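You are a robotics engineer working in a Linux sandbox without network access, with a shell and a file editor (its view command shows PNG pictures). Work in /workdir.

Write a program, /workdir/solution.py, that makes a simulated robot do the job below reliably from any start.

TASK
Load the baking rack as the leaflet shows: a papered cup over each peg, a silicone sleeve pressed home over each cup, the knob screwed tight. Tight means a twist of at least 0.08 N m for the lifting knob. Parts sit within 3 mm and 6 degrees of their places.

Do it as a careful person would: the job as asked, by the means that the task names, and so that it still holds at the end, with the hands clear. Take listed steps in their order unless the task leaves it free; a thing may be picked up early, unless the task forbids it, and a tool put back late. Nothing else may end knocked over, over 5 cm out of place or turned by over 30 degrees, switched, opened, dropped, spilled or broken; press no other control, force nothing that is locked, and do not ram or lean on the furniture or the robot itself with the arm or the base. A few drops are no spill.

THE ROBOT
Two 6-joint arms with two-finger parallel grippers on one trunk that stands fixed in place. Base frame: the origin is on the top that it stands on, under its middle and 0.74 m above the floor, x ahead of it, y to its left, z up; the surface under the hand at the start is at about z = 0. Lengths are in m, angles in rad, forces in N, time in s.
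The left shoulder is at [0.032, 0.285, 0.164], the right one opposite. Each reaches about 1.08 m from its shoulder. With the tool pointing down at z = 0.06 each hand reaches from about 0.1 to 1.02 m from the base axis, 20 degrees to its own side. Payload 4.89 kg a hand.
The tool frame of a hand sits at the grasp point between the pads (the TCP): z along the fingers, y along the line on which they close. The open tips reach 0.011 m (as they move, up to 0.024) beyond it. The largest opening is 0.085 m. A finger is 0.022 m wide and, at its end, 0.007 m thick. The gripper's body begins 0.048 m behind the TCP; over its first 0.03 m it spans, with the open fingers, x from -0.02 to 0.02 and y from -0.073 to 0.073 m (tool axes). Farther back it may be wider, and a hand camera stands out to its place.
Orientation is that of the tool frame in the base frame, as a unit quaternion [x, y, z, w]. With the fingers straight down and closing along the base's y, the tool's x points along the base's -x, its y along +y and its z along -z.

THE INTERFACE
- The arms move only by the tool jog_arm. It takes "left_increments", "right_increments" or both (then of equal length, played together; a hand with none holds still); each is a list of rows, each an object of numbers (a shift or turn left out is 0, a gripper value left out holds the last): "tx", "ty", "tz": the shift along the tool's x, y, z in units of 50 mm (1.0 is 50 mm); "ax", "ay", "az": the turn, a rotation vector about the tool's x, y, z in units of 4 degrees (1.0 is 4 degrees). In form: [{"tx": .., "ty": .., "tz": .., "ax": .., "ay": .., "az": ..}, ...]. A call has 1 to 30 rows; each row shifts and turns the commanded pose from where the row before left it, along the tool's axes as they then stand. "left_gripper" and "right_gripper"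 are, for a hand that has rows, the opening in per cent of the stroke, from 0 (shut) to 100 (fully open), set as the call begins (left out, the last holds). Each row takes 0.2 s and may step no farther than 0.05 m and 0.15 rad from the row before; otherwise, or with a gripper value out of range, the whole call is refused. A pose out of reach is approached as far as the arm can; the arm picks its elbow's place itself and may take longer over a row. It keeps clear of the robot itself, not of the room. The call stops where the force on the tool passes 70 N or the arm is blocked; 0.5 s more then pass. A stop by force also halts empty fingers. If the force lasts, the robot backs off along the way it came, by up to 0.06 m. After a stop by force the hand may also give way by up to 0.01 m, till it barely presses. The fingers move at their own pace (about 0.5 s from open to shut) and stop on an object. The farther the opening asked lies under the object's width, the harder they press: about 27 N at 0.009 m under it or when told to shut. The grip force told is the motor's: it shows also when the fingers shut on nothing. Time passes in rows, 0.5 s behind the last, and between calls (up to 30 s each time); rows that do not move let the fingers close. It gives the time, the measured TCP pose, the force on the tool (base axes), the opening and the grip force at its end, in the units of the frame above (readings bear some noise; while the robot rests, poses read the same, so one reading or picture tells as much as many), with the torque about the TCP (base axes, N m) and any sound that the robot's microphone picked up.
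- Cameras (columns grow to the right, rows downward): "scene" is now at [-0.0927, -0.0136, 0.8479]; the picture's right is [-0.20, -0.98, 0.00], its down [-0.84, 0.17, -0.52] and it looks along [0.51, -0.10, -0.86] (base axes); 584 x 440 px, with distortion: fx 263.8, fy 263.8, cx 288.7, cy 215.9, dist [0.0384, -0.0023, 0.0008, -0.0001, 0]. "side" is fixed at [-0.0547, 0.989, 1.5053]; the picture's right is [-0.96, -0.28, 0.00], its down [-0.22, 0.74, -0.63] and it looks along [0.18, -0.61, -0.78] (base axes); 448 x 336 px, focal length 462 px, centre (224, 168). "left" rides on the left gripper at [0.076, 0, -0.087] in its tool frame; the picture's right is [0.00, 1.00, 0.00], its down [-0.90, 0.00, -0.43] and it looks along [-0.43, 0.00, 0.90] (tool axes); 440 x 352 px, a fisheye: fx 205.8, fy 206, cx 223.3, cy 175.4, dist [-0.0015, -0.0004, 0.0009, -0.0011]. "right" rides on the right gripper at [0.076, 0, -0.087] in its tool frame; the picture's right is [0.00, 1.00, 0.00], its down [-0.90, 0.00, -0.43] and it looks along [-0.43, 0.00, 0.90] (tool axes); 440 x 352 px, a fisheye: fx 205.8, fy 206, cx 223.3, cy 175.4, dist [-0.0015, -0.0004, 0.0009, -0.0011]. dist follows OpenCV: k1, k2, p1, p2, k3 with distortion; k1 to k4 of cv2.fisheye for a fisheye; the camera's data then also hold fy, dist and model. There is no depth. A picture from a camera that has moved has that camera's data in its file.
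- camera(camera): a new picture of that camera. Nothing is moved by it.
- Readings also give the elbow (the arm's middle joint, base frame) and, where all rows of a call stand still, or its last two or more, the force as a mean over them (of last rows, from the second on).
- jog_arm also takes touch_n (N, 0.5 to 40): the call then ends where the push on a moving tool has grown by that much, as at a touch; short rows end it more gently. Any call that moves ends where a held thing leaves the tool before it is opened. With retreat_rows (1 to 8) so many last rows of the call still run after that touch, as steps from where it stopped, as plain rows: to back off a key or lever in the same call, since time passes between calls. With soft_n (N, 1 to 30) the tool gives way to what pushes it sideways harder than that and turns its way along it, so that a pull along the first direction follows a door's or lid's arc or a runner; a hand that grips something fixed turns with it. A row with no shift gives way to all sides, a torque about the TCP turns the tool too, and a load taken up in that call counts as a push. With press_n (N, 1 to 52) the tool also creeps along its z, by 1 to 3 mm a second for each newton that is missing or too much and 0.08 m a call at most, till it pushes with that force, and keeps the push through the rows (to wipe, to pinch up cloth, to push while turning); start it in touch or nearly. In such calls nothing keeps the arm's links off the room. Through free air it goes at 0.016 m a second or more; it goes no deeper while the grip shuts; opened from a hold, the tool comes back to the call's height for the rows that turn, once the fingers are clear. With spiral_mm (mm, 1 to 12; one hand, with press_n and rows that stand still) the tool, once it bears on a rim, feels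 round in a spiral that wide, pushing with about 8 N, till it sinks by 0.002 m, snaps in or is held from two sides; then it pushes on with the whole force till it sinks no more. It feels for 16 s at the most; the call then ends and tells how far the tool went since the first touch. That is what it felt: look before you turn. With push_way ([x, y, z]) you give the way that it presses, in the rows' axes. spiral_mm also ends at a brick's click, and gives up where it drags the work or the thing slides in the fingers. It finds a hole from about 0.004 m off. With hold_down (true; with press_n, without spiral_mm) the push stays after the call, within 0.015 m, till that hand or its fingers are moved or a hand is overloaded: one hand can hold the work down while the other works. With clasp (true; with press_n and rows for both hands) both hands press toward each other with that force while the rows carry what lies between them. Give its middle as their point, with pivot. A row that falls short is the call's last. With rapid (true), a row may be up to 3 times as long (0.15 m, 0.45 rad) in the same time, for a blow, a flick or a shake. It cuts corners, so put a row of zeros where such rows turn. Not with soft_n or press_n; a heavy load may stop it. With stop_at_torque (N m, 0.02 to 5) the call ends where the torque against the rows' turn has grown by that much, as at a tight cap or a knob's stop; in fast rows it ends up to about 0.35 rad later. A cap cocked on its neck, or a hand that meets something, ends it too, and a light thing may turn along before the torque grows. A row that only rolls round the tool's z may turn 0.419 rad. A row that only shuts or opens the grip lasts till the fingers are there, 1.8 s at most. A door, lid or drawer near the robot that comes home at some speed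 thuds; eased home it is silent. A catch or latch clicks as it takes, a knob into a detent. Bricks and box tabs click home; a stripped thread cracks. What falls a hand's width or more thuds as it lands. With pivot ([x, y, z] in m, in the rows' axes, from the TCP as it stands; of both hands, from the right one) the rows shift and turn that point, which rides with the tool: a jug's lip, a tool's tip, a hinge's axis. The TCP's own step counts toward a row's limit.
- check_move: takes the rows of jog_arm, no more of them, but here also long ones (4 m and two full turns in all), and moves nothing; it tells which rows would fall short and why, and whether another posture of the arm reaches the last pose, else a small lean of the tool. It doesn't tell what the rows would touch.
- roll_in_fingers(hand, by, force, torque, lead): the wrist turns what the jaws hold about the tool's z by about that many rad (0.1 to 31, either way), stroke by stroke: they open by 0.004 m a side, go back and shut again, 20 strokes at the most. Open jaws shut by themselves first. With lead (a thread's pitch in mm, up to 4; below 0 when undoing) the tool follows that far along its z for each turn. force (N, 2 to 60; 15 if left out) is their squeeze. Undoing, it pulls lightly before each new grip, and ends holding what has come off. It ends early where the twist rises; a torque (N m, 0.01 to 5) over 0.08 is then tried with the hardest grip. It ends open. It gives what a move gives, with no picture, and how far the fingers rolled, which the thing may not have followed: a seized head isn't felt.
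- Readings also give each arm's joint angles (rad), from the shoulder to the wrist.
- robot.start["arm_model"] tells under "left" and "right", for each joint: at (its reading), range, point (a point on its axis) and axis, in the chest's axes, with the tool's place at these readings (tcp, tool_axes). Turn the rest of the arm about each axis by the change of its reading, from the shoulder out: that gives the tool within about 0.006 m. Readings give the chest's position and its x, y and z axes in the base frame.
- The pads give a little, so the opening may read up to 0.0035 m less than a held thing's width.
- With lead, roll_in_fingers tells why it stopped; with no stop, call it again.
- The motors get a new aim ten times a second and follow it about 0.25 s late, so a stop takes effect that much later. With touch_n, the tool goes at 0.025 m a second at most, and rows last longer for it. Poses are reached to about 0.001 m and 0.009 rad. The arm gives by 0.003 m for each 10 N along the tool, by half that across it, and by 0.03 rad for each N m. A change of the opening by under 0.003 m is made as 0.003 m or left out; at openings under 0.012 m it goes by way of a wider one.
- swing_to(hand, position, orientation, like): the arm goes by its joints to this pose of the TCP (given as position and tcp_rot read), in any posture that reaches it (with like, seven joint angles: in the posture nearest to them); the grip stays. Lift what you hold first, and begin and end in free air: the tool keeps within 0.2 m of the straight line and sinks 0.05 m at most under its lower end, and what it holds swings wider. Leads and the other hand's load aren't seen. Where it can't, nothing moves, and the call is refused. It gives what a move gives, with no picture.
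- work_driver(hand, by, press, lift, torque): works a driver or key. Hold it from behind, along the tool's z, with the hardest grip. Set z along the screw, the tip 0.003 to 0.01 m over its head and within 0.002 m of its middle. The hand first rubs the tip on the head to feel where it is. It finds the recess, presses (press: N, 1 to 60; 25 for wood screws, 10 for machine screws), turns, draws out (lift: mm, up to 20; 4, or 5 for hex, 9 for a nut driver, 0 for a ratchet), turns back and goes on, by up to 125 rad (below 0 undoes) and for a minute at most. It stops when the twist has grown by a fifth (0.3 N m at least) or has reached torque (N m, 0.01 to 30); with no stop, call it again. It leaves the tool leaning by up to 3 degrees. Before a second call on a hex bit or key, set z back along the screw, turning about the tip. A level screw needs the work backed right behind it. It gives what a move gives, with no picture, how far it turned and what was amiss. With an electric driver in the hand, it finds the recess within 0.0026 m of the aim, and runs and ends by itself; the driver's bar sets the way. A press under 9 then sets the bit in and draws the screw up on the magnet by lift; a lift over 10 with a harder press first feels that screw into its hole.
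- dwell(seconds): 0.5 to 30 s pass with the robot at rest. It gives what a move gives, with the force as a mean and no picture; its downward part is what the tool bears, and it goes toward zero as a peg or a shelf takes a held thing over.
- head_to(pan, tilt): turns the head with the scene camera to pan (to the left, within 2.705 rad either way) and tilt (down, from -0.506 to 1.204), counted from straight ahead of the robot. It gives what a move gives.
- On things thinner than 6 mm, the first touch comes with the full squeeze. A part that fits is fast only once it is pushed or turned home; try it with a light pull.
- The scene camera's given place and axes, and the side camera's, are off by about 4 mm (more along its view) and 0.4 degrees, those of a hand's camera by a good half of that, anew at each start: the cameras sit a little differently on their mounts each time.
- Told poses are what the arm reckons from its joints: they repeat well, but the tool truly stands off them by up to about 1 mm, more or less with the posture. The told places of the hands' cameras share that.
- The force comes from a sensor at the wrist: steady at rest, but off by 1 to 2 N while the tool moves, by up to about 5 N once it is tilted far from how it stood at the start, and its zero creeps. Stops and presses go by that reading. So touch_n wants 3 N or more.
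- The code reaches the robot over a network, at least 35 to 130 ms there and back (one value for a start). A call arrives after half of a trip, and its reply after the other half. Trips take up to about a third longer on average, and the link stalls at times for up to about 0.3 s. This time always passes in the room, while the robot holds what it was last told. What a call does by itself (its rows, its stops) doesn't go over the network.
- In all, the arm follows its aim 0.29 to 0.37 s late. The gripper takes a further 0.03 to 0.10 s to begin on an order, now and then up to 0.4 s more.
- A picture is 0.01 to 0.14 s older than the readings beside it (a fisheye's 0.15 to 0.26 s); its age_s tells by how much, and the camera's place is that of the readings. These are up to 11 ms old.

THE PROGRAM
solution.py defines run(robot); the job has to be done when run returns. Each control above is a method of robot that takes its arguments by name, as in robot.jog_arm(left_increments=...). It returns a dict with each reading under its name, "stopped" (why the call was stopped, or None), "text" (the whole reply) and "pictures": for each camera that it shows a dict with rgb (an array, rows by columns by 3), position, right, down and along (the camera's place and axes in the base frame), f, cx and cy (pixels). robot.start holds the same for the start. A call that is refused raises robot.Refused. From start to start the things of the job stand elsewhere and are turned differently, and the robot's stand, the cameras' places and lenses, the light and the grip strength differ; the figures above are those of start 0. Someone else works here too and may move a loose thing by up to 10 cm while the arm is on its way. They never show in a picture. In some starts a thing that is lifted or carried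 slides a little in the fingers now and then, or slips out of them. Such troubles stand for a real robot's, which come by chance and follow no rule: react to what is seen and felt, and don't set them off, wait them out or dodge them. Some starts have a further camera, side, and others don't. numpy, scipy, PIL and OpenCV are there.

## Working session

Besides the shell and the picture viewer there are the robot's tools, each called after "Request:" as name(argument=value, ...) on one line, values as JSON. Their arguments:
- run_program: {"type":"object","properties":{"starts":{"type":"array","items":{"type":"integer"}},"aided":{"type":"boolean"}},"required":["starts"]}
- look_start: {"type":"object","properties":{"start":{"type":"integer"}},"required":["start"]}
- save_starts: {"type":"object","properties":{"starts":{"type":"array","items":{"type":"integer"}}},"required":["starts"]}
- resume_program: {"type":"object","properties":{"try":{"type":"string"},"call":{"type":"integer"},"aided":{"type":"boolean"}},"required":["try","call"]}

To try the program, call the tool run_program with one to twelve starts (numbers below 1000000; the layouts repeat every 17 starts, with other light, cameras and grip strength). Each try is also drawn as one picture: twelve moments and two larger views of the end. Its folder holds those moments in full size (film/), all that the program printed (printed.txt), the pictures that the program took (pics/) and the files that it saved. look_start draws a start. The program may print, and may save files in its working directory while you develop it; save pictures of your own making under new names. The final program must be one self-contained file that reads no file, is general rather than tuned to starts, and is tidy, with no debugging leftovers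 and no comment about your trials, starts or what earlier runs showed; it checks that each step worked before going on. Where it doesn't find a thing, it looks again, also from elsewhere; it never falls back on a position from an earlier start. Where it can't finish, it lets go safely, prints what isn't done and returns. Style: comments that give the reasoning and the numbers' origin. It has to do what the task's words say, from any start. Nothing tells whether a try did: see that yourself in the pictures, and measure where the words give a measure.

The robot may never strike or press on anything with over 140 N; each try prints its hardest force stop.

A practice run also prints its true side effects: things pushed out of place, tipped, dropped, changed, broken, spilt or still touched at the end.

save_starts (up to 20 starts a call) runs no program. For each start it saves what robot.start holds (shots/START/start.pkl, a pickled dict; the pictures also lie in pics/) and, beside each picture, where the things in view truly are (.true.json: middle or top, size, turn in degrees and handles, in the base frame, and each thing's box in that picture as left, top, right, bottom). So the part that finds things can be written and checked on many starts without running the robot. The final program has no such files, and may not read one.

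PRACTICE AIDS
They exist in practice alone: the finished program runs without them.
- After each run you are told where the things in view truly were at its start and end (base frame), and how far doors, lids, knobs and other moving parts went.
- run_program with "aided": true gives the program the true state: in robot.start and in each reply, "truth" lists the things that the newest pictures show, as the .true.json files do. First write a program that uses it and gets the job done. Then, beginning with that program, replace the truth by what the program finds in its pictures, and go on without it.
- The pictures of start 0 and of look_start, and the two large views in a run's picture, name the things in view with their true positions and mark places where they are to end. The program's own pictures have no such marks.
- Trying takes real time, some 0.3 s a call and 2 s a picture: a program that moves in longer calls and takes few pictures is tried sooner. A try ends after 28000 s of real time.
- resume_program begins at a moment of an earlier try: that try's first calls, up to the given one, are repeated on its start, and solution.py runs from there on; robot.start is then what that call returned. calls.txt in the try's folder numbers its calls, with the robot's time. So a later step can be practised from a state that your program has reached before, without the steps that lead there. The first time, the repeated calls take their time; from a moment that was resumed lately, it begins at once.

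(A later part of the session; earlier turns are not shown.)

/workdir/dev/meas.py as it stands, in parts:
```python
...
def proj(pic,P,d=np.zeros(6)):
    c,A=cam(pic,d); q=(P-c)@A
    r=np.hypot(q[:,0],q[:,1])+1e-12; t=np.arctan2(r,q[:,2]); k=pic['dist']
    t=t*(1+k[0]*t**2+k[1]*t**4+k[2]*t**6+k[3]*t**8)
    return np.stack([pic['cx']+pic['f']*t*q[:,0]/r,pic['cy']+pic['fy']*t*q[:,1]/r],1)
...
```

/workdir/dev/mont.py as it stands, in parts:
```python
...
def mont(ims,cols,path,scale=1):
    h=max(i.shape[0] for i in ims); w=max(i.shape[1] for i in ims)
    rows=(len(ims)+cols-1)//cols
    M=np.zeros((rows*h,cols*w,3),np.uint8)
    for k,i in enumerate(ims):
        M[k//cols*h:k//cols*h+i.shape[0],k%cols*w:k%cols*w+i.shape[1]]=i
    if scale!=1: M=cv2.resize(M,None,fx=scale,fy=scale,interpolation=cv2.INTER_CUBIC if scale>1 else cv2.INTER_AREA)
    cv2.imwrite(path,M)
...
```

```bash
cd /workdir && cat dev/collect.py dev/meas.py dev/mont.py dev/geo.py dev/base.py
```

```text
import pickle
def run(robot):
    sc=Scene(); A=Arms(robot,sc); shots=[]
    truth={}
    def note(r):
        for t in r.get('truth',[]): truth[(t['name'],tuple(t['centre']))]=t
    note(robot.start)
    def shot(cam,tag):
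        r=robot.camera(camera=cam); note(r)
        shots.append(dict(tag=tag,cam=cam,pic=r['pictures'][cam],state={k:v for k,v in A.state.items() if k not in('pictures','text','truth','arm_model')},truth=r.get('truth')))
    L=[t for t in truth.values() if 'leaflet' in t['name']][0]
    yaw=np.radians(L['yaw']+90); sc.leaflet=np.r_[np.array(L['centre'][:2])-0.0965*np.array([np.cos(yaw),np.sin(yaw)]),yaw]
    def go(h,T,op=None):
        try: A.travel(h,T,op); return True
        except Trouble as e: print(h,T[:3,3],e); return False
    for h in HANDS: go(h,shifted(A.tool(h),max(0,0.33-A.tool(h)[2,3])*UP))
    order=sorted(HANDS,key=lambda h:-abs(A.tool(h)[1,3]))
    for h in order: go(h,PARK[h])
    shot('scene','scene')
    for h in HANDS:
        s=1 if h=='left' else -1
        for p,yaw in (((0.47,0.22*s,0.33),0),((0.34,0.33*s,0.30),0),((0.30,0.10*s,0.28),0)):
            if go(h,pose(p,turn(UP,yaw)@DOWN)): shot(h,'survey')
        rk=[t for t in truth.values() if t['name']=='baking rack']
        rk=rk[0]['centre'][:2] if rk else [0.31,0.05]
        sc.rack=np.r_[rk,0]
        for yaw in (0,100,-60,-170):
            if go(h,pose(rk+[0.17],turn(UP,np.radians(yaw)*s)@DOWN)): shot(h,'rack')
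        go(h,PARK[h])
    for h in HANDS:
        s=1 if h=='left' else -1
        for t in list(truth.values()):
            if t['name'].split()[-1] not in('cup','sleeve','knob') or (t['centre'][1]>sc.rack[1])!=(h=='left'): continue
            c=np.array(t['centre']); n=0; last=None
            cands=np.array([pose(c-R[:,2]*(0.10 if 'knob' not in t['name'] else 0.08),R) for tl,ax in ((0,X),(0.4,X),(-0.4,X),(-0.4,Y),(0.4,Y)) for yaw in (0,90,-90,45,-45,135,-135,180) for R in [turn(ax,tl)@turn(UP,np.radians(yaw))@DOWN]])
            ok=A.clearance(h,cands,0.065)>0.003
            for T in cands[ok]:
                if last is not None and gap(T,last)[1]<1.3: continue
                if go(h,T,0.065): shot(h,('close',t['name'].split()[-1],t['centre'],t['tilt'])); n+=1; last=T
                if n==2: break
            if n<2: print('few views',t,n)
            if 'knob' in t['name']:
                cands=np.array([pose(c-R[:,2]*0.085,R) for yaw in range(0,360,20) for R in [turn(UP,np.radians(yaw))@turn(Y,-0.6)@DOWN]])
                k=A.clearance(h,cands,0.065)
                if k.max()>0.005 and go(h,cands[k.argmax()],0.065): shot(h,('side','knob',t['centre'],t['tilt']))
        go(h,PARK[h])
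    pickle.dump(dict(shots=shots,truth=list(truth.values())),open('shots.pkl','wb'))
import numpy as np, cv2, pickle, sys
from scipy.spatial.transform import Rotation as Rot
from scipy.optimize import least_squares
from scipy.ndimage import map_coordinates
sys.path.insert(0,'/workdir/dev')
from mont import mont
np.set_printoptions(precision=4, suppress=True, linewidth=160)
def cam(pic,d=np.zeros(6)):
    A=np.stack([pic['right'],pic['down'],pic['along']],1); u,_,v=np.linalg.svd(A); A=u@v
    return pic['position']+A@d[:3], A@Rot.from_rotvec(d[3:]).as_matrix()
def proj(pic,P,d=np.zeros(6)):
    c,A=cam(pic,d); q=(P-c)@A
    r=np.hypot(q[:,0],q[:,1])+1e-12; t=np.arctan2(r,q[:,2]); k=pic['dist']
    t=t*(1+k[0]*t**2+k[1]*t**4+k[2]*t**6+k[3]*t**8)
    return np.stack([pic['cx']+pic['f']*t*q[:,0]/r,pic['cy']+pic['fy']*t*q[:,1]/r],1)
def circle(c,r,z,eye,half=0,n=40):
    a0=np.arctan2(eye[1]-c[1],eye[0]-c[0])
    a=a0+(np.linspace(0,2*np.pi,n,endpoint=False) if not half else np.linspace(-half,half,n))
    P=np.stack([c[0]+r*np.cos(a),c[1]+r*np.sin(a),np.full(n,z)],1)
    return P,np.stack([-np.sin(a),np.cos(a),0*a],1)
def sides(c,r0,z0,r1,z1,eye,n=8):
    e=eye[:2]-c[:2]; D=np.hypot(*e); a0=np.arctan2(e[1],e[0]); s=(r1-r0)/(z1-z0)
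    b=np.arccos(np.clip((r0+s*(eye[2]-z0))/D,-1,1))
    Ps=[];Ts=[]
    for a in (a0+b,a0-b):
        u=np.array([np.cos(a),np.sin(a),0]); p0=np.array([c[0],c[1],z0])+r0*u; p1=np.array([c[0],c[1],z1])+r1*u
        t=np.linspace(.1,.9,n)[:,None]; Ps.append(p0+t*(p1-p0)); Ts.append(np.tile((p1-p0)/np.linalg.norm(p1-p0),(n,1)))
    return np.vstack(Ps),np.vstack(Ts)
def fit(pics,model,par,free,reach=(4,3,2,1.5),calib=True,d0=None):
    names=list(free); x=np.r_[[par[k] for k in names],np.zeros(6) if d0 is None else d0]
    imgs=[cv2.GaussianBlur(p['rgb'].astype(np.float32),(0,0),0.6) for p in pics]
    def geo(x,p):
        q={**par,**dict(zip(names,x))}; d=x[-6:]
        parts=model(q,cam(p,d)[0]); P=np.vstack([a for a,b in parts]); T=np.vstack([b for a,b in parts])
        u=proj(p,P,d); return u,proj(p,P+1e-4*T,d)-u
    for R in reach:
        obs=[]
        for p,im in zip(pics,imgs):
            u,t=geo(x,p); n=np.stack([-t[:,1],t[:,0]],1); n/=np.linalg.norm(n,axis=1)[:,None]+1e-12
            s=np.arange(-R-.5,R+.51,0.25); S=u[:,None]+s[None,:,None]*n[:,None]
            prof=np.stack([map_coordinates(im[...,k],[S[...,1],S[...,0]],order=3,mode='nearest') for k in range(3)],-1)
            g=np.linalg.norm(prof[:,4:]-prof[:,:-4],axis=2); k=g.argmax(1); w=np.minimum(g.max(1)/15,1)*((k>0)&(k<g.shape[1]-1))
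            obs.append((u+s[2:-2][k][:,None]*n,n,w))
        def res(x):
            r=[((geo(x,p)[0]-e)*n).sum(1)*w for p,(e,n,w) in zip(pics,obs)]
            return np.r_[np.concatenate(r),(x[-6:]-(0 if d0 is None else d0))/np.r_[[.002]*3,[.004]*3]*(0.5 if calib else 300)]
        so=least_squares(res,x,loss='cauchy',f_scale=0.4,x_scale=1e-3); x=so.x
    print({k:round(v,5) for k,v in zip(names,x)},x[-6:],'med',np.median(np.abs(so.fun)))
    return {**par,**dict(zip(names,x))},x[-6:],[geo(x,p)[0] for p in pics]
def draw(p,u,s=5,pad=8):
    lo=np.maximum(u.min(0).astype(int)-pad,0); hi=u.max(0).astype(int)+pad
    im=cv2.resize(p['rgb'][lo[1]:hi[1],lo[0]:hi[0],::-1],None,fx=s,fy=s,interpolation=cv2.INTER_CUBIC)
    for q in (u-lo+.5)*s-.5: cv2.circle(im,(int(round(q[0])),int(round(q[1]))),1,(0,0,255),-1)
    return im
if __name__=='__main__':
    S=pickle.load(open('runs/002_start0/shots.pkl','rb'))
    pics=[s['pic'] for s in S if s['tag'] in('rack','rackside','over')]
    def rack(q,eye):
        c=np.array([q['x'],q['y']]); out=[circle(c,q['R'],q['zp'],eye,0,90)]
        for k in range(4):
            a=q['yaw']+np.pi/4+k*np.pi/2; p=c+q['pr']*np.array([np.cos(a),np.sin(a)])
            out+=[circle(p,q['rt'],q['zt'],eye,0,20),circle(p,q['rb'],q['zp'],eye,1.3,14),sides(p,q['rb'],q['zp'],q['rs'],q['zs'],eye,5)]
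        out+=[sides(c,q['rp'],q['zp'],q['rp'],0.1,eye,14),circle(c,q['rp'],q['zp'],eye,1.2,5),circle(c,0.003,q['ztop'],eye,0,8),circle(c,q['rp'],q['zsh'],eye,0,10)]
        return out
    par=dict(x=.31,y=0,yaw=0,R=.085,zp=.021,pr=.052,rt=.012,zt=.052,rb=.019,rs=.0165,zs=.045,rp=.006,ztop=.111,zsh=.102)
    q,d,U=fit(pics,rack,par,[k for k in par if k not in('zs',)],reach=(5,4,3,2,1.5,1.5))
    mont([draw(p,u,4) for p,u in list(zip(pics,U))[1:]],3,'v/a.png')
    def sl(q,eye):
        c=np.array([q['x'],q['y']])
        return [circle(c,q['rt'],q['zt'],eye,0,40),circle(c,q['ri'],q['zt'],eye,0,40),circle(c,q['rb'],q['zb'],eye,1.3,20),sides(c,q['rb'],q['zb'],q['rt'],q['zt'],eye,10)]
    pics=[s['pic'] for s in S if s['tag'] in('sleeve','over')]+[S[1]['pic']]
    par=dict(x=.24,y=-.15,rt=.021,ri=.018,zt=.062,rb=.026,zb=.011)
    q,_,U=fit(pics,sl,par,['x','y','rt','ri','zt','rb'],calib=False,d0=d,reach=(3,2,1.5,1.2))
    ims=[draw(p,u,5) for p,u in zip(pics,U)]
    def cup(q,eye):
        c=np.array([q['x'],q['y']])
        return [circle(c,q['rt'],q['zt'],eye,0,40),circle(c,q['rb'],q['zb'],eye,1.3,20),sides(c,q['rb'],q['zb'],q['rt'],q['zt'],eye,10)]
    pics=[s['pic'] for s in S if s['tag'] in('cup',)]
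    par=dict(x=.337,y=.241,rt=.017,zt=.066,rb=.0225,zb=.011)
    q,_,U=fit(pics,cup,par,['x','y','rt','rb'],calib=True,reach=(4,3,2,1.5))
    ims+=[draw(p,u,5) for p,u in zip(pics,U)]
    mont(ims,4,'v/b.png')
import cv2,sys,numpy as np,pickle
def mont(ims,cols,path,scale=1):
    h=max(i.shape[0] for i in ims); w=max(i.shape[1] for i in ims)
    rows=(len(ims)+cols-1)//cols
    M=np.zeros((rows*h,cols*w,3),np.uint8)
    for k,i in enumerate(ims):
        M[k//cols*h:k//cols*h+i.shape[0],k%cols*w:k%cols*w+i.shape[1]]=i
    if scale!=1: M=cv2.resize(M,None,fx=scale,fy=scale,interpolation=cv2.INTER_CUBIC if scale>1 else cv2.INTER_AREA)
    cv2.imwrite(path,M)
if __name__=='__main__':
    out,cols,scale=sys.argv[1],int(sys.argv[2]),float(sys.argv[3])
    ims=[]
    for f in sys.argv[4:]:
        i=cv2.imread(f); cv2.putText(i,f.split('/')[-1][:-4],(3,14),0,0.45,(0,255,255),1); ims.append(i)
    mont(ims,cols,out,scale)
import pickle,cv2,numpy as np,json,sys
sys.path.insert(0,'dev')
from mont import mont
def proj(p,P):
    A=np.stack([p['right'],p['down'],p['along']],1); q=(P-p['position'])@A
    x,y=q[:,0]/q[:,2],q[:,1]/q[:,2]; r2=x*x+y*y; k=p.get('dist',np.zeros(5))
    s=1+k[0]*r2+k[1]*r2*r2
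    return np.stack([p['cx']+p['f']*(x*s+2*k[2]*x*y+k[3]*(r2+2*x*x)),p['cy']+p['f']*(y*s+k[2]*(r2+2*y*y)+2*k[3]*x*y)],1)
ims=[]
for s in (0,3,11,13):
    st=pickle.load(open(f'shots/{s}/start.pkl','rb')); p=st['pictures']['scene']
    X,Y=np.meshgrid(np.arange(0.9,-0.3,-0.003),np.arange(0.8,-0.9,-0.003),indexing='ij')
    u=proj(p,np.stack([X.ravel(),Y.ravel(),0*X.ravel()],1)).astype(np.float32).reshape(*X.shape,2)
    im=cv2.remap(p['rgb'][...,::-1].copy(),u[...,0],u[...,1],cv2.INTER_LINEAR)
    for x in np.arange(-0.2,0.9,0.1): cv2.line(im,(0,int((0.9-x)/.003)),(600,int((0.9-x)/.003)),(0,0,255) if abs(x)<.01 else (90,90,90),1)
    for y in np.arange(-0.8,0.8,0.1): cv2.line(im,(int((0.8-y)/.003),0),(int((0.8-y)/.003),600),(0,0,255) if abs(y)<.01 else (90,90,90),1)
    ims.append(im)
for s in (3,11):
    st=pickle.load(open(f'shots/{s}/start.pkl','rb')); ims.append(cv2.resize(st['pictures']['side']['rgb'][...,::-1],None,fx=1.19,fy=1.19))
mont(ims,3,'v/a.png')
for s in range(17):
    st=pickle.load(open(f'shots/{s}/start.pkl','rb')); print(s,st['pictures']['scene']['position'],st['pictures']['scene']['f'],st['pictures']['left']['f'],st['pictures']['right']['f'],st['pictures']['left']['rgb'].shape,np.round(st['pictures']['left']['position']-st['left_position'],4))
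import numpy as np, cv2, time, pickle
from scipy.spatial.transform import Rotation as Rot
np.set_printoptions(precision=4, suppress=True, linewidth=160)
DOWN = np.diag([-1.0, 1.0, -1.0])
def rz(a): return Rot.from_rotvec([0,0,a]).as_matrix()
def rv(v): return Rot.from_rotvec(v).as_matrix()
class B:
    def __init__(s, robot):
        s.r = robot; s.last = robot.start; s.shots=[]
    def pose(s, h):
        return np.array(s.last[h+'_position']), Rot.from_quat(s.last[h+'_tcp_rot']).as_matrix()
    def rows(s, h, p, R, step=0.04, astep=0.14):
        p0, R0 = s.pose(h)
        w = Rot.from_matrix(R0.T@R).as_rotvec()
        n = int(max(1, np.ceil(np.linalg.norm(p-p0)/step), np.ceil(np.linalg.norm(w)/astep)))
        out=[]
        for i in range(n):
            Ri = R0@rv(w*i/n); t = Ri.T@(p-p0)/n/0.05; a = w/n/np.radians(4)
            out.append(dict(tx=t[0],ty=t[1],tz=t[2],ax=a[0],ay=a[1],az=a[2]))
        return [{k:float(v) for k,v in r.items()} for r in out]
    def jog(s, h, rows, grip=None, show=False, **kw):
        kw[h+'_increments']=rows
        if grip is not None: kw[h+'_gripper']=float(np.clip(grip/0.085*100,0,100))
        r = s.r.jog_arm(**kw); s.last = {**s.last, **r}
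        if show: print(r['text'], list(r.get('pictures',{})))
        return r
    def go(s, h, p, R, grip=None, step=0.04, show=False, **kw):
        p=np.array(p,float)
        rows = s.rows(h,p,R,step)
        for i in range(0,len(rows),30):
            r = s.jog(h, rows[i:i+30], grip, show, **kw)
        q,Q = s.pose(h)
        print('go',h,p,'err',(q-p)*1000,np.degrees(Rot.from_matrix(Q@R.T).as_rotvec()),'F',r[h+'_contact_force'],'op',r[h+'_opening'],r[h+'_grip_force'],r['stopped'],'t',r['time'])
        return r
    def shot(s, cam, tag=''):
        r = s.r.camera(camera=cam)
        s.shots.append(dict(tag=tag,cam=cam,pic=r['pictures'][cam],state={k:v for k,v in s.last.items() if k not in('pictures','text')},truth=r.get('truth')))
        return r
    def save(s,name='shots.pkl'):
        pickle.dump(s.shots,open(name,'wb'))
def tr(b,r,names=('cup','sleeve','knob','rack'),at=(.31,0),rad=0.1):
    print('   T',[(t['name'].split()[-1],t['centre'],t['yaw'],t['tilt'],t['foot_top_z']) for t in r.get('truth',[]) if any(t['name'].endswith(n) for n in names) and np.hypot(t['centre'][0]-at[0],t['centre'][1]-at[1])<rad])
def extra(r):
    if not {k for k in r if not(k.startswith(('left_','right_','chest','head','left joints','right joints')) or k in('text','truth','pictures','time','stopped'))}: return
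    print('   X',{k:v for k,v in r.items() if not(k.startswith(('left_','right_','chest','head','left joints','right joints')) or k in('text','truth','pictures','time','stopped')) or 'mean' in k})
```

```bash
cd /workdir && cat > dev/view.py <<'E'
import sys,pickle,cv2,numpy as np
sys.path.insert(0,'dev')
from mont import mont
D=pickle.load(open(sys.argv[1],'rb'))
ims=[]
for i,s in enumerate(D['shots']):
    t=s['tag'] if isinstance(s['tag'],str) else s['tag'][0]
    if t in sys.argv[2].split(','):
        im=s['pic']['rgb'][...,::-1].copy(); cv2.putText(im,f"{i} {s['cam']} {t}",(3,14),0,0.45,(0,255,255),1); ims.append(im)
mont(ims,int(sys.argv[3]),'v/a.png',float(sys.argv[4]))
for t in D['truth']: print(t['name'],t['centre'],t.get('yaw'),t.get('tilt'),t.get('size'))
E
python dev/view.py runs/009_start3/shots.pkl survey,scene 3 1
```

```text
papered shot cup [0.358, 0.246, 0.039] -111.0 0 [0.045, 0.045, 0.055]
papered shot cup [0.294, 0.414, 0.039] -51.0 0 [0.045, 0.045, 0.055]
papered shot cup [0.102, 0.275, 0.019] 92.0 96 [0.045, 0.045, 0.055]
papered shot cup [0.371, 0.327, 0.039] 170.0 0 [0.045, 0.045, 0.055]
silicone sleeve [0.346, -0.202, 0.037] -5.0 0 [0.052, 0.052, 0.051]
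silicone sleeve [0.235, -0.275, 0.026] 90.0 0 [0.052, 0.052, 0.051]
silicone sleeve [0.328, -0.052, 0.037] 114.0 0 [0.052, 0.052, 0.051]
silicone sleeve [0.168, -0.041, 0.037] -167.0 0 [0.052, 0.052, 0.051]
lifting knob [0.214, -0.19, 0.022] 79.0 0 [0.032, 0.032, 0.021]
baking rack leaflet [0.531, 0.132, 0.133] -96.0 0 [0.42, 0.193, 0.265]
baking rack [0.26, 0.1, 0.061] -90.0 0 [0.17, 0.17, 0.1]
baking work board [0.26, 0.1, 0.006] -90.0 0 [0.66, 0.23, 0.011]
white printed t-shirt [0.186, 0.765, 0.024] None None None
```

View /workdir/v/a.png

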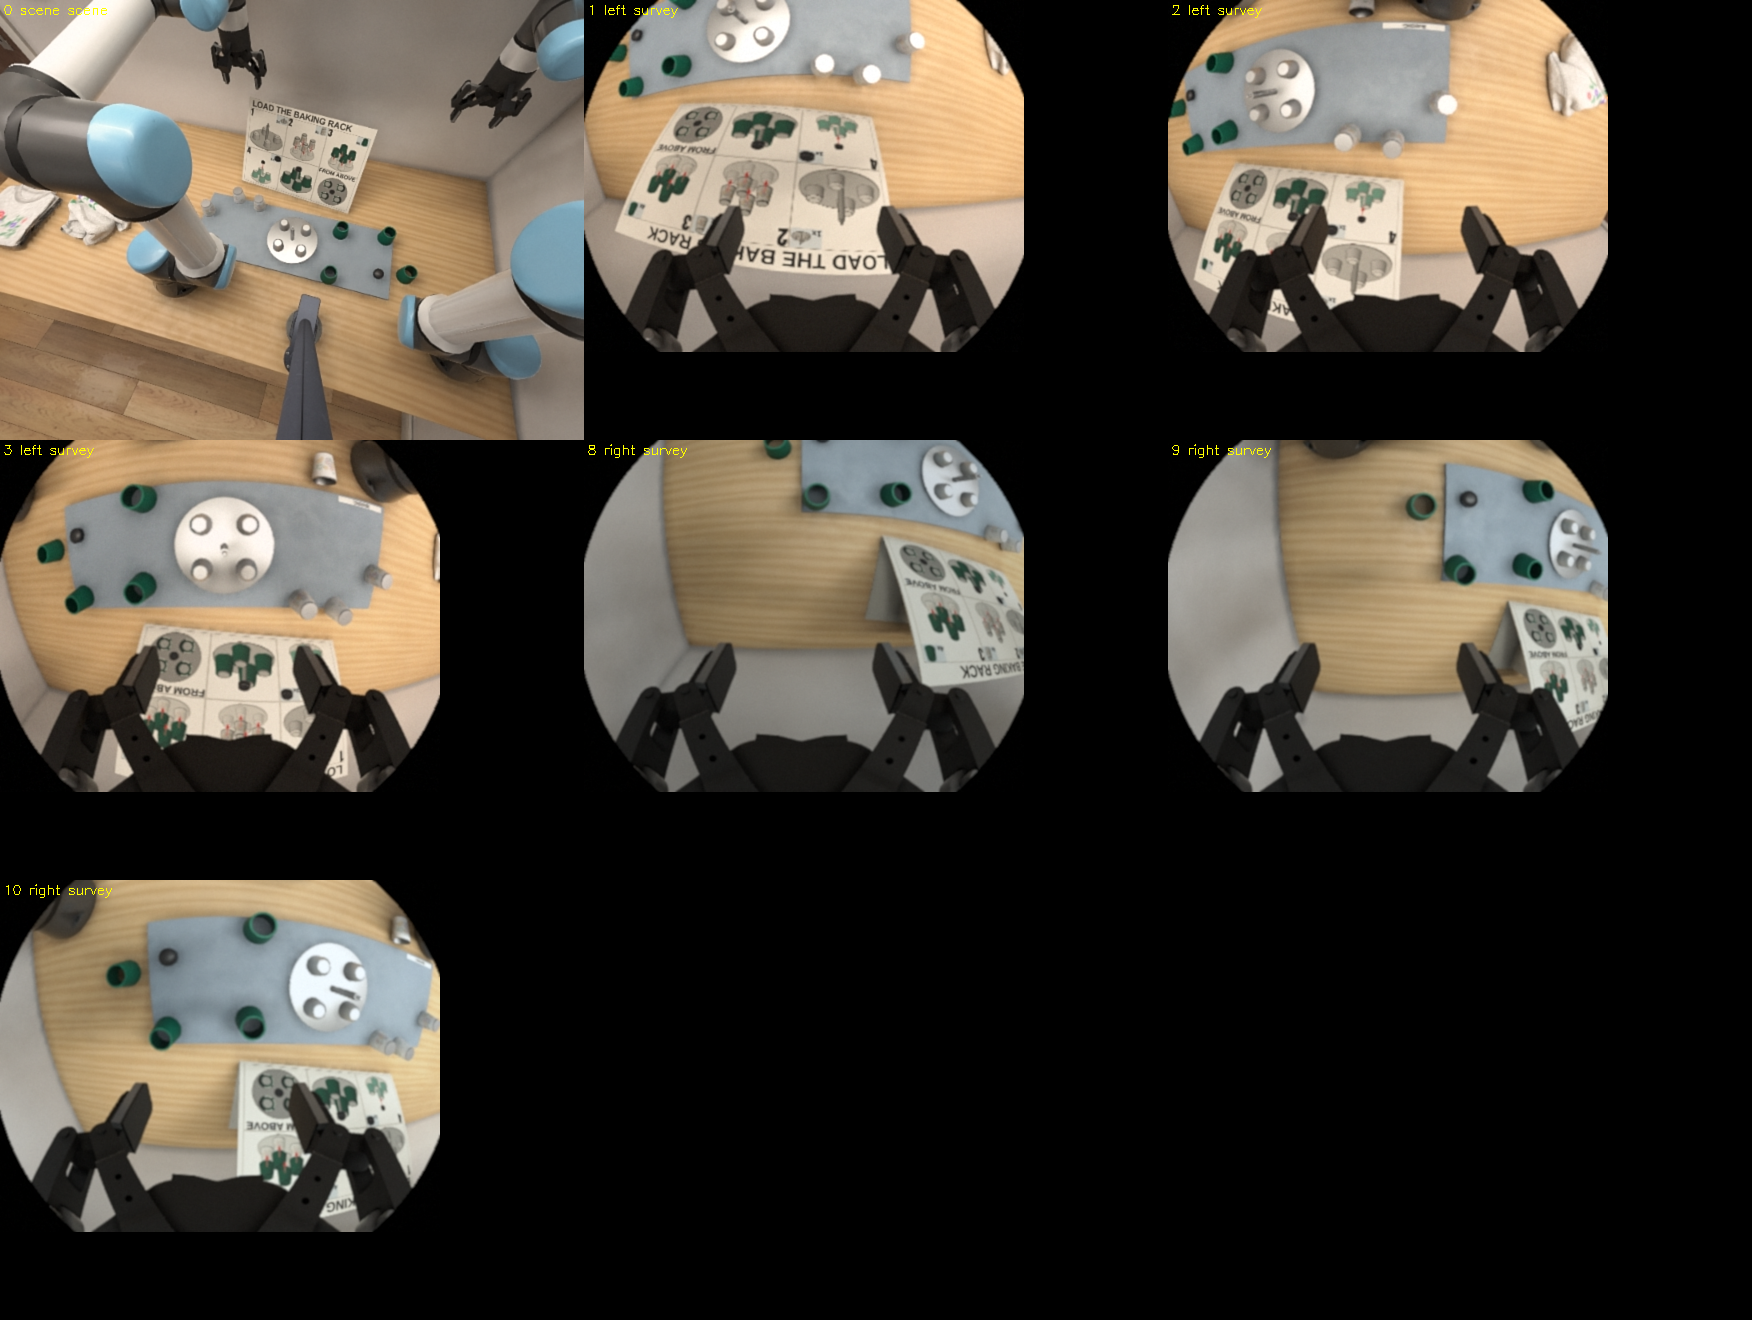

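```bash
cd /workdir && python dev/view.py runs/009_start2/shots.pkl close,side 5 0.85
```

```text
papered shot cup [0.47, 0.253, 0.032] 82.0 62 [0.045, 0.045, 0.055]
papered shot cup [0.347, 0.318, 0.039] -68.0 0 [0.045, 0.045, 0.055]
papered shot cup [0.31, 0.142, 0.039] -156.0 0 [0.045, 0.045, 0.055]
papered shot cup [0.247, 0.259, 0.039] -139.0 0 [0.045, 0.045, 0.055]
silicone sleeve [0.411, -0.129, 0.037] 169.0 0 [0.052, 0.052, 0.051]
silicone sleeve [0.419, -0.24, 0.037] 70.0 0 [0.052, 0.052, 0.051]
silicone sleeve [0.233, -0.316, 0.037] -57.0 0 [0.052, 0.052, 0.051]
silicone sleeve [0.207, -0.21, 0.037] -118.0 0 [0.052, 0.052, 0.051]
lifting knob [0.324, -0.342, 0.014] 43.0 26 [0.032, 0.032, 0.021]
baking rack leaflet [0.597, 0.057, 0.133] -86.0 0 [0.42, 0.193, 0.265]
baking rack [0.31, 0.0, 0.061] -90.0 0 [0.17, 0.17, 0.1]
baking work board [0.31, 0.0, 0.006] -90.0 0 [0.66, 0.23, 0.011]
white printed t-shirt [0.236, 0.665, 0.024] None None None
```

View /workdir/v/a.png

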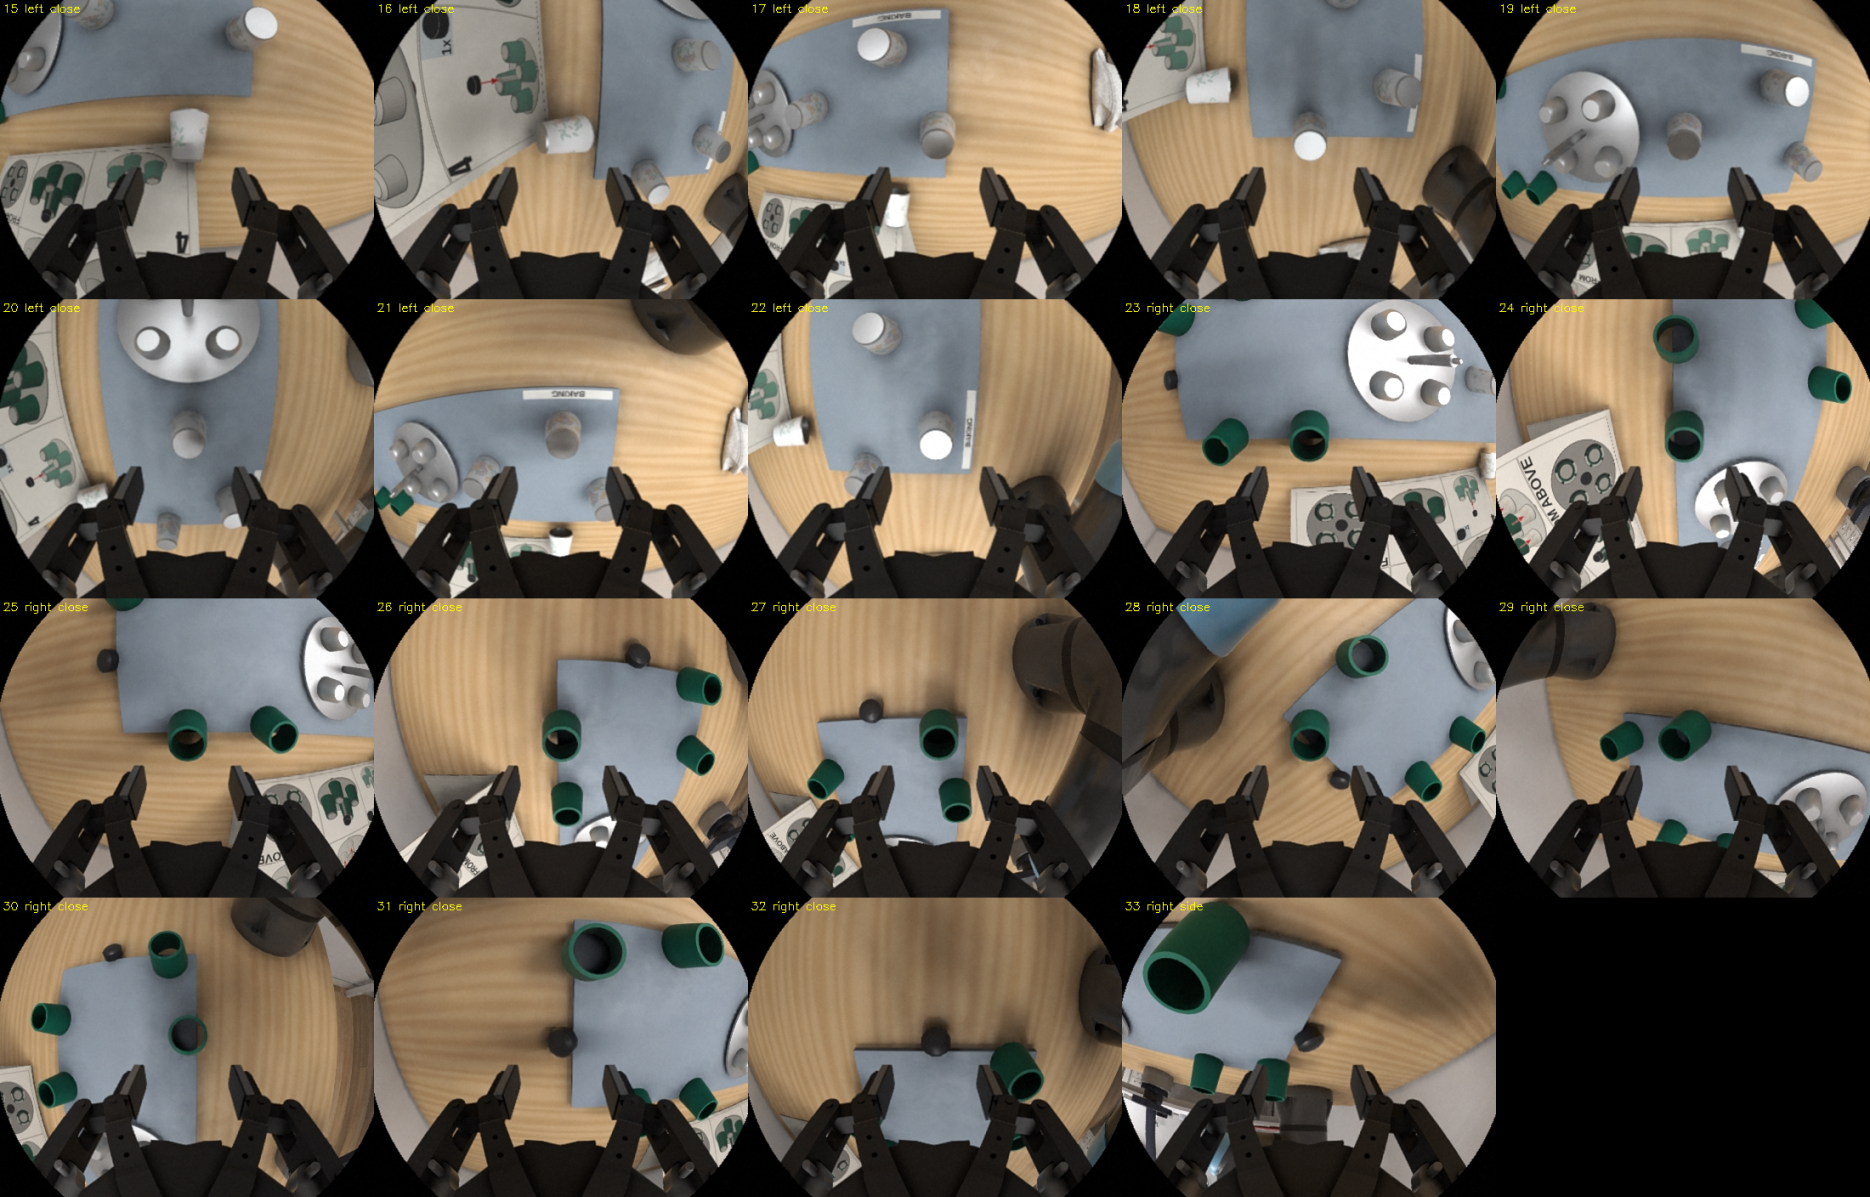

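```bash
cd /workdir && cat > dev/kn.py <<'E'
import sys,pickle,glob,cv2,numpy as np
sys.path.insert(0,'dev')
from meas import *
ims=[]
for f in sorted(glob.glob('runs/00[89]_*/shots.pkl')):
    D=pickle.load(open(f,'rb'))
    for s in D['shots']:
        if not isinstance(s['tag'],str) and s['tag'][1]=='knob':
            u=proj(s['pic'],np.array([s['tag'][2]]))[0].astype(int)
            im=s['pic']['rgb'][u[1]-32:u[1]+32,u[0]-32:u[0]+32,::-1]
            im=(255*(im/255.)**0.6).astype(np.uint8)
            im=cv2.resize(im,None,fx=4,fy=4,interpolation=cv2.INTER_CUBIC)
            cv2.putText(im,f"{f.split('/')[1][9:]} {s['tag'][0]} {s['tag'][3]}",(3,14),0,0.5,(0,255,255),1); ims.append(im)
mont(ims,7,'v/a.png')
E
python dev/kn.py
```

```text
(no output)
```

View /workdir/v/a.png

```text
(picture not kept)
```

```bash
cd /workdir && cat > dev/ch.py <<'E'
import sys,pickle,glob,cv2,numpy as np
sys.path.insert(0,'dev')
from mont import mont
ims=[]
for f,k in (('009_start16',2),('009_start6',2),('009_start11',2),('009_start13',5)):
    D=pickle.load(open(f'runs/{f}/shots.pkl','rb'))
    s=[s for s in D['shots'] if s['tag']=='survey'][k]
    im=s['pic']['rgb'][:230]; L=np.log(cv2.GaussianBlur(im.astype(np.float32),(0,0),0.7)+8)
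    c1=L[...,0]-L[...,2]; c2=L[...,1]-(L[...,0]+L[...,2])/2
    g=lambda a,lo,hi: cv2.cvtColor(np.clip((a-lo)/(hi-lo)*255,0,255).astype(np.uint8),cv2.COLOR_GRAY2BGR)
    ims+=[im[...,::-1],g(c1,-.4,.6),g(c2,-.1,.2)]
mont(ims,3,'v/a.png',1.4)
E
python dev/ch.py
```

```text
(no output)
```

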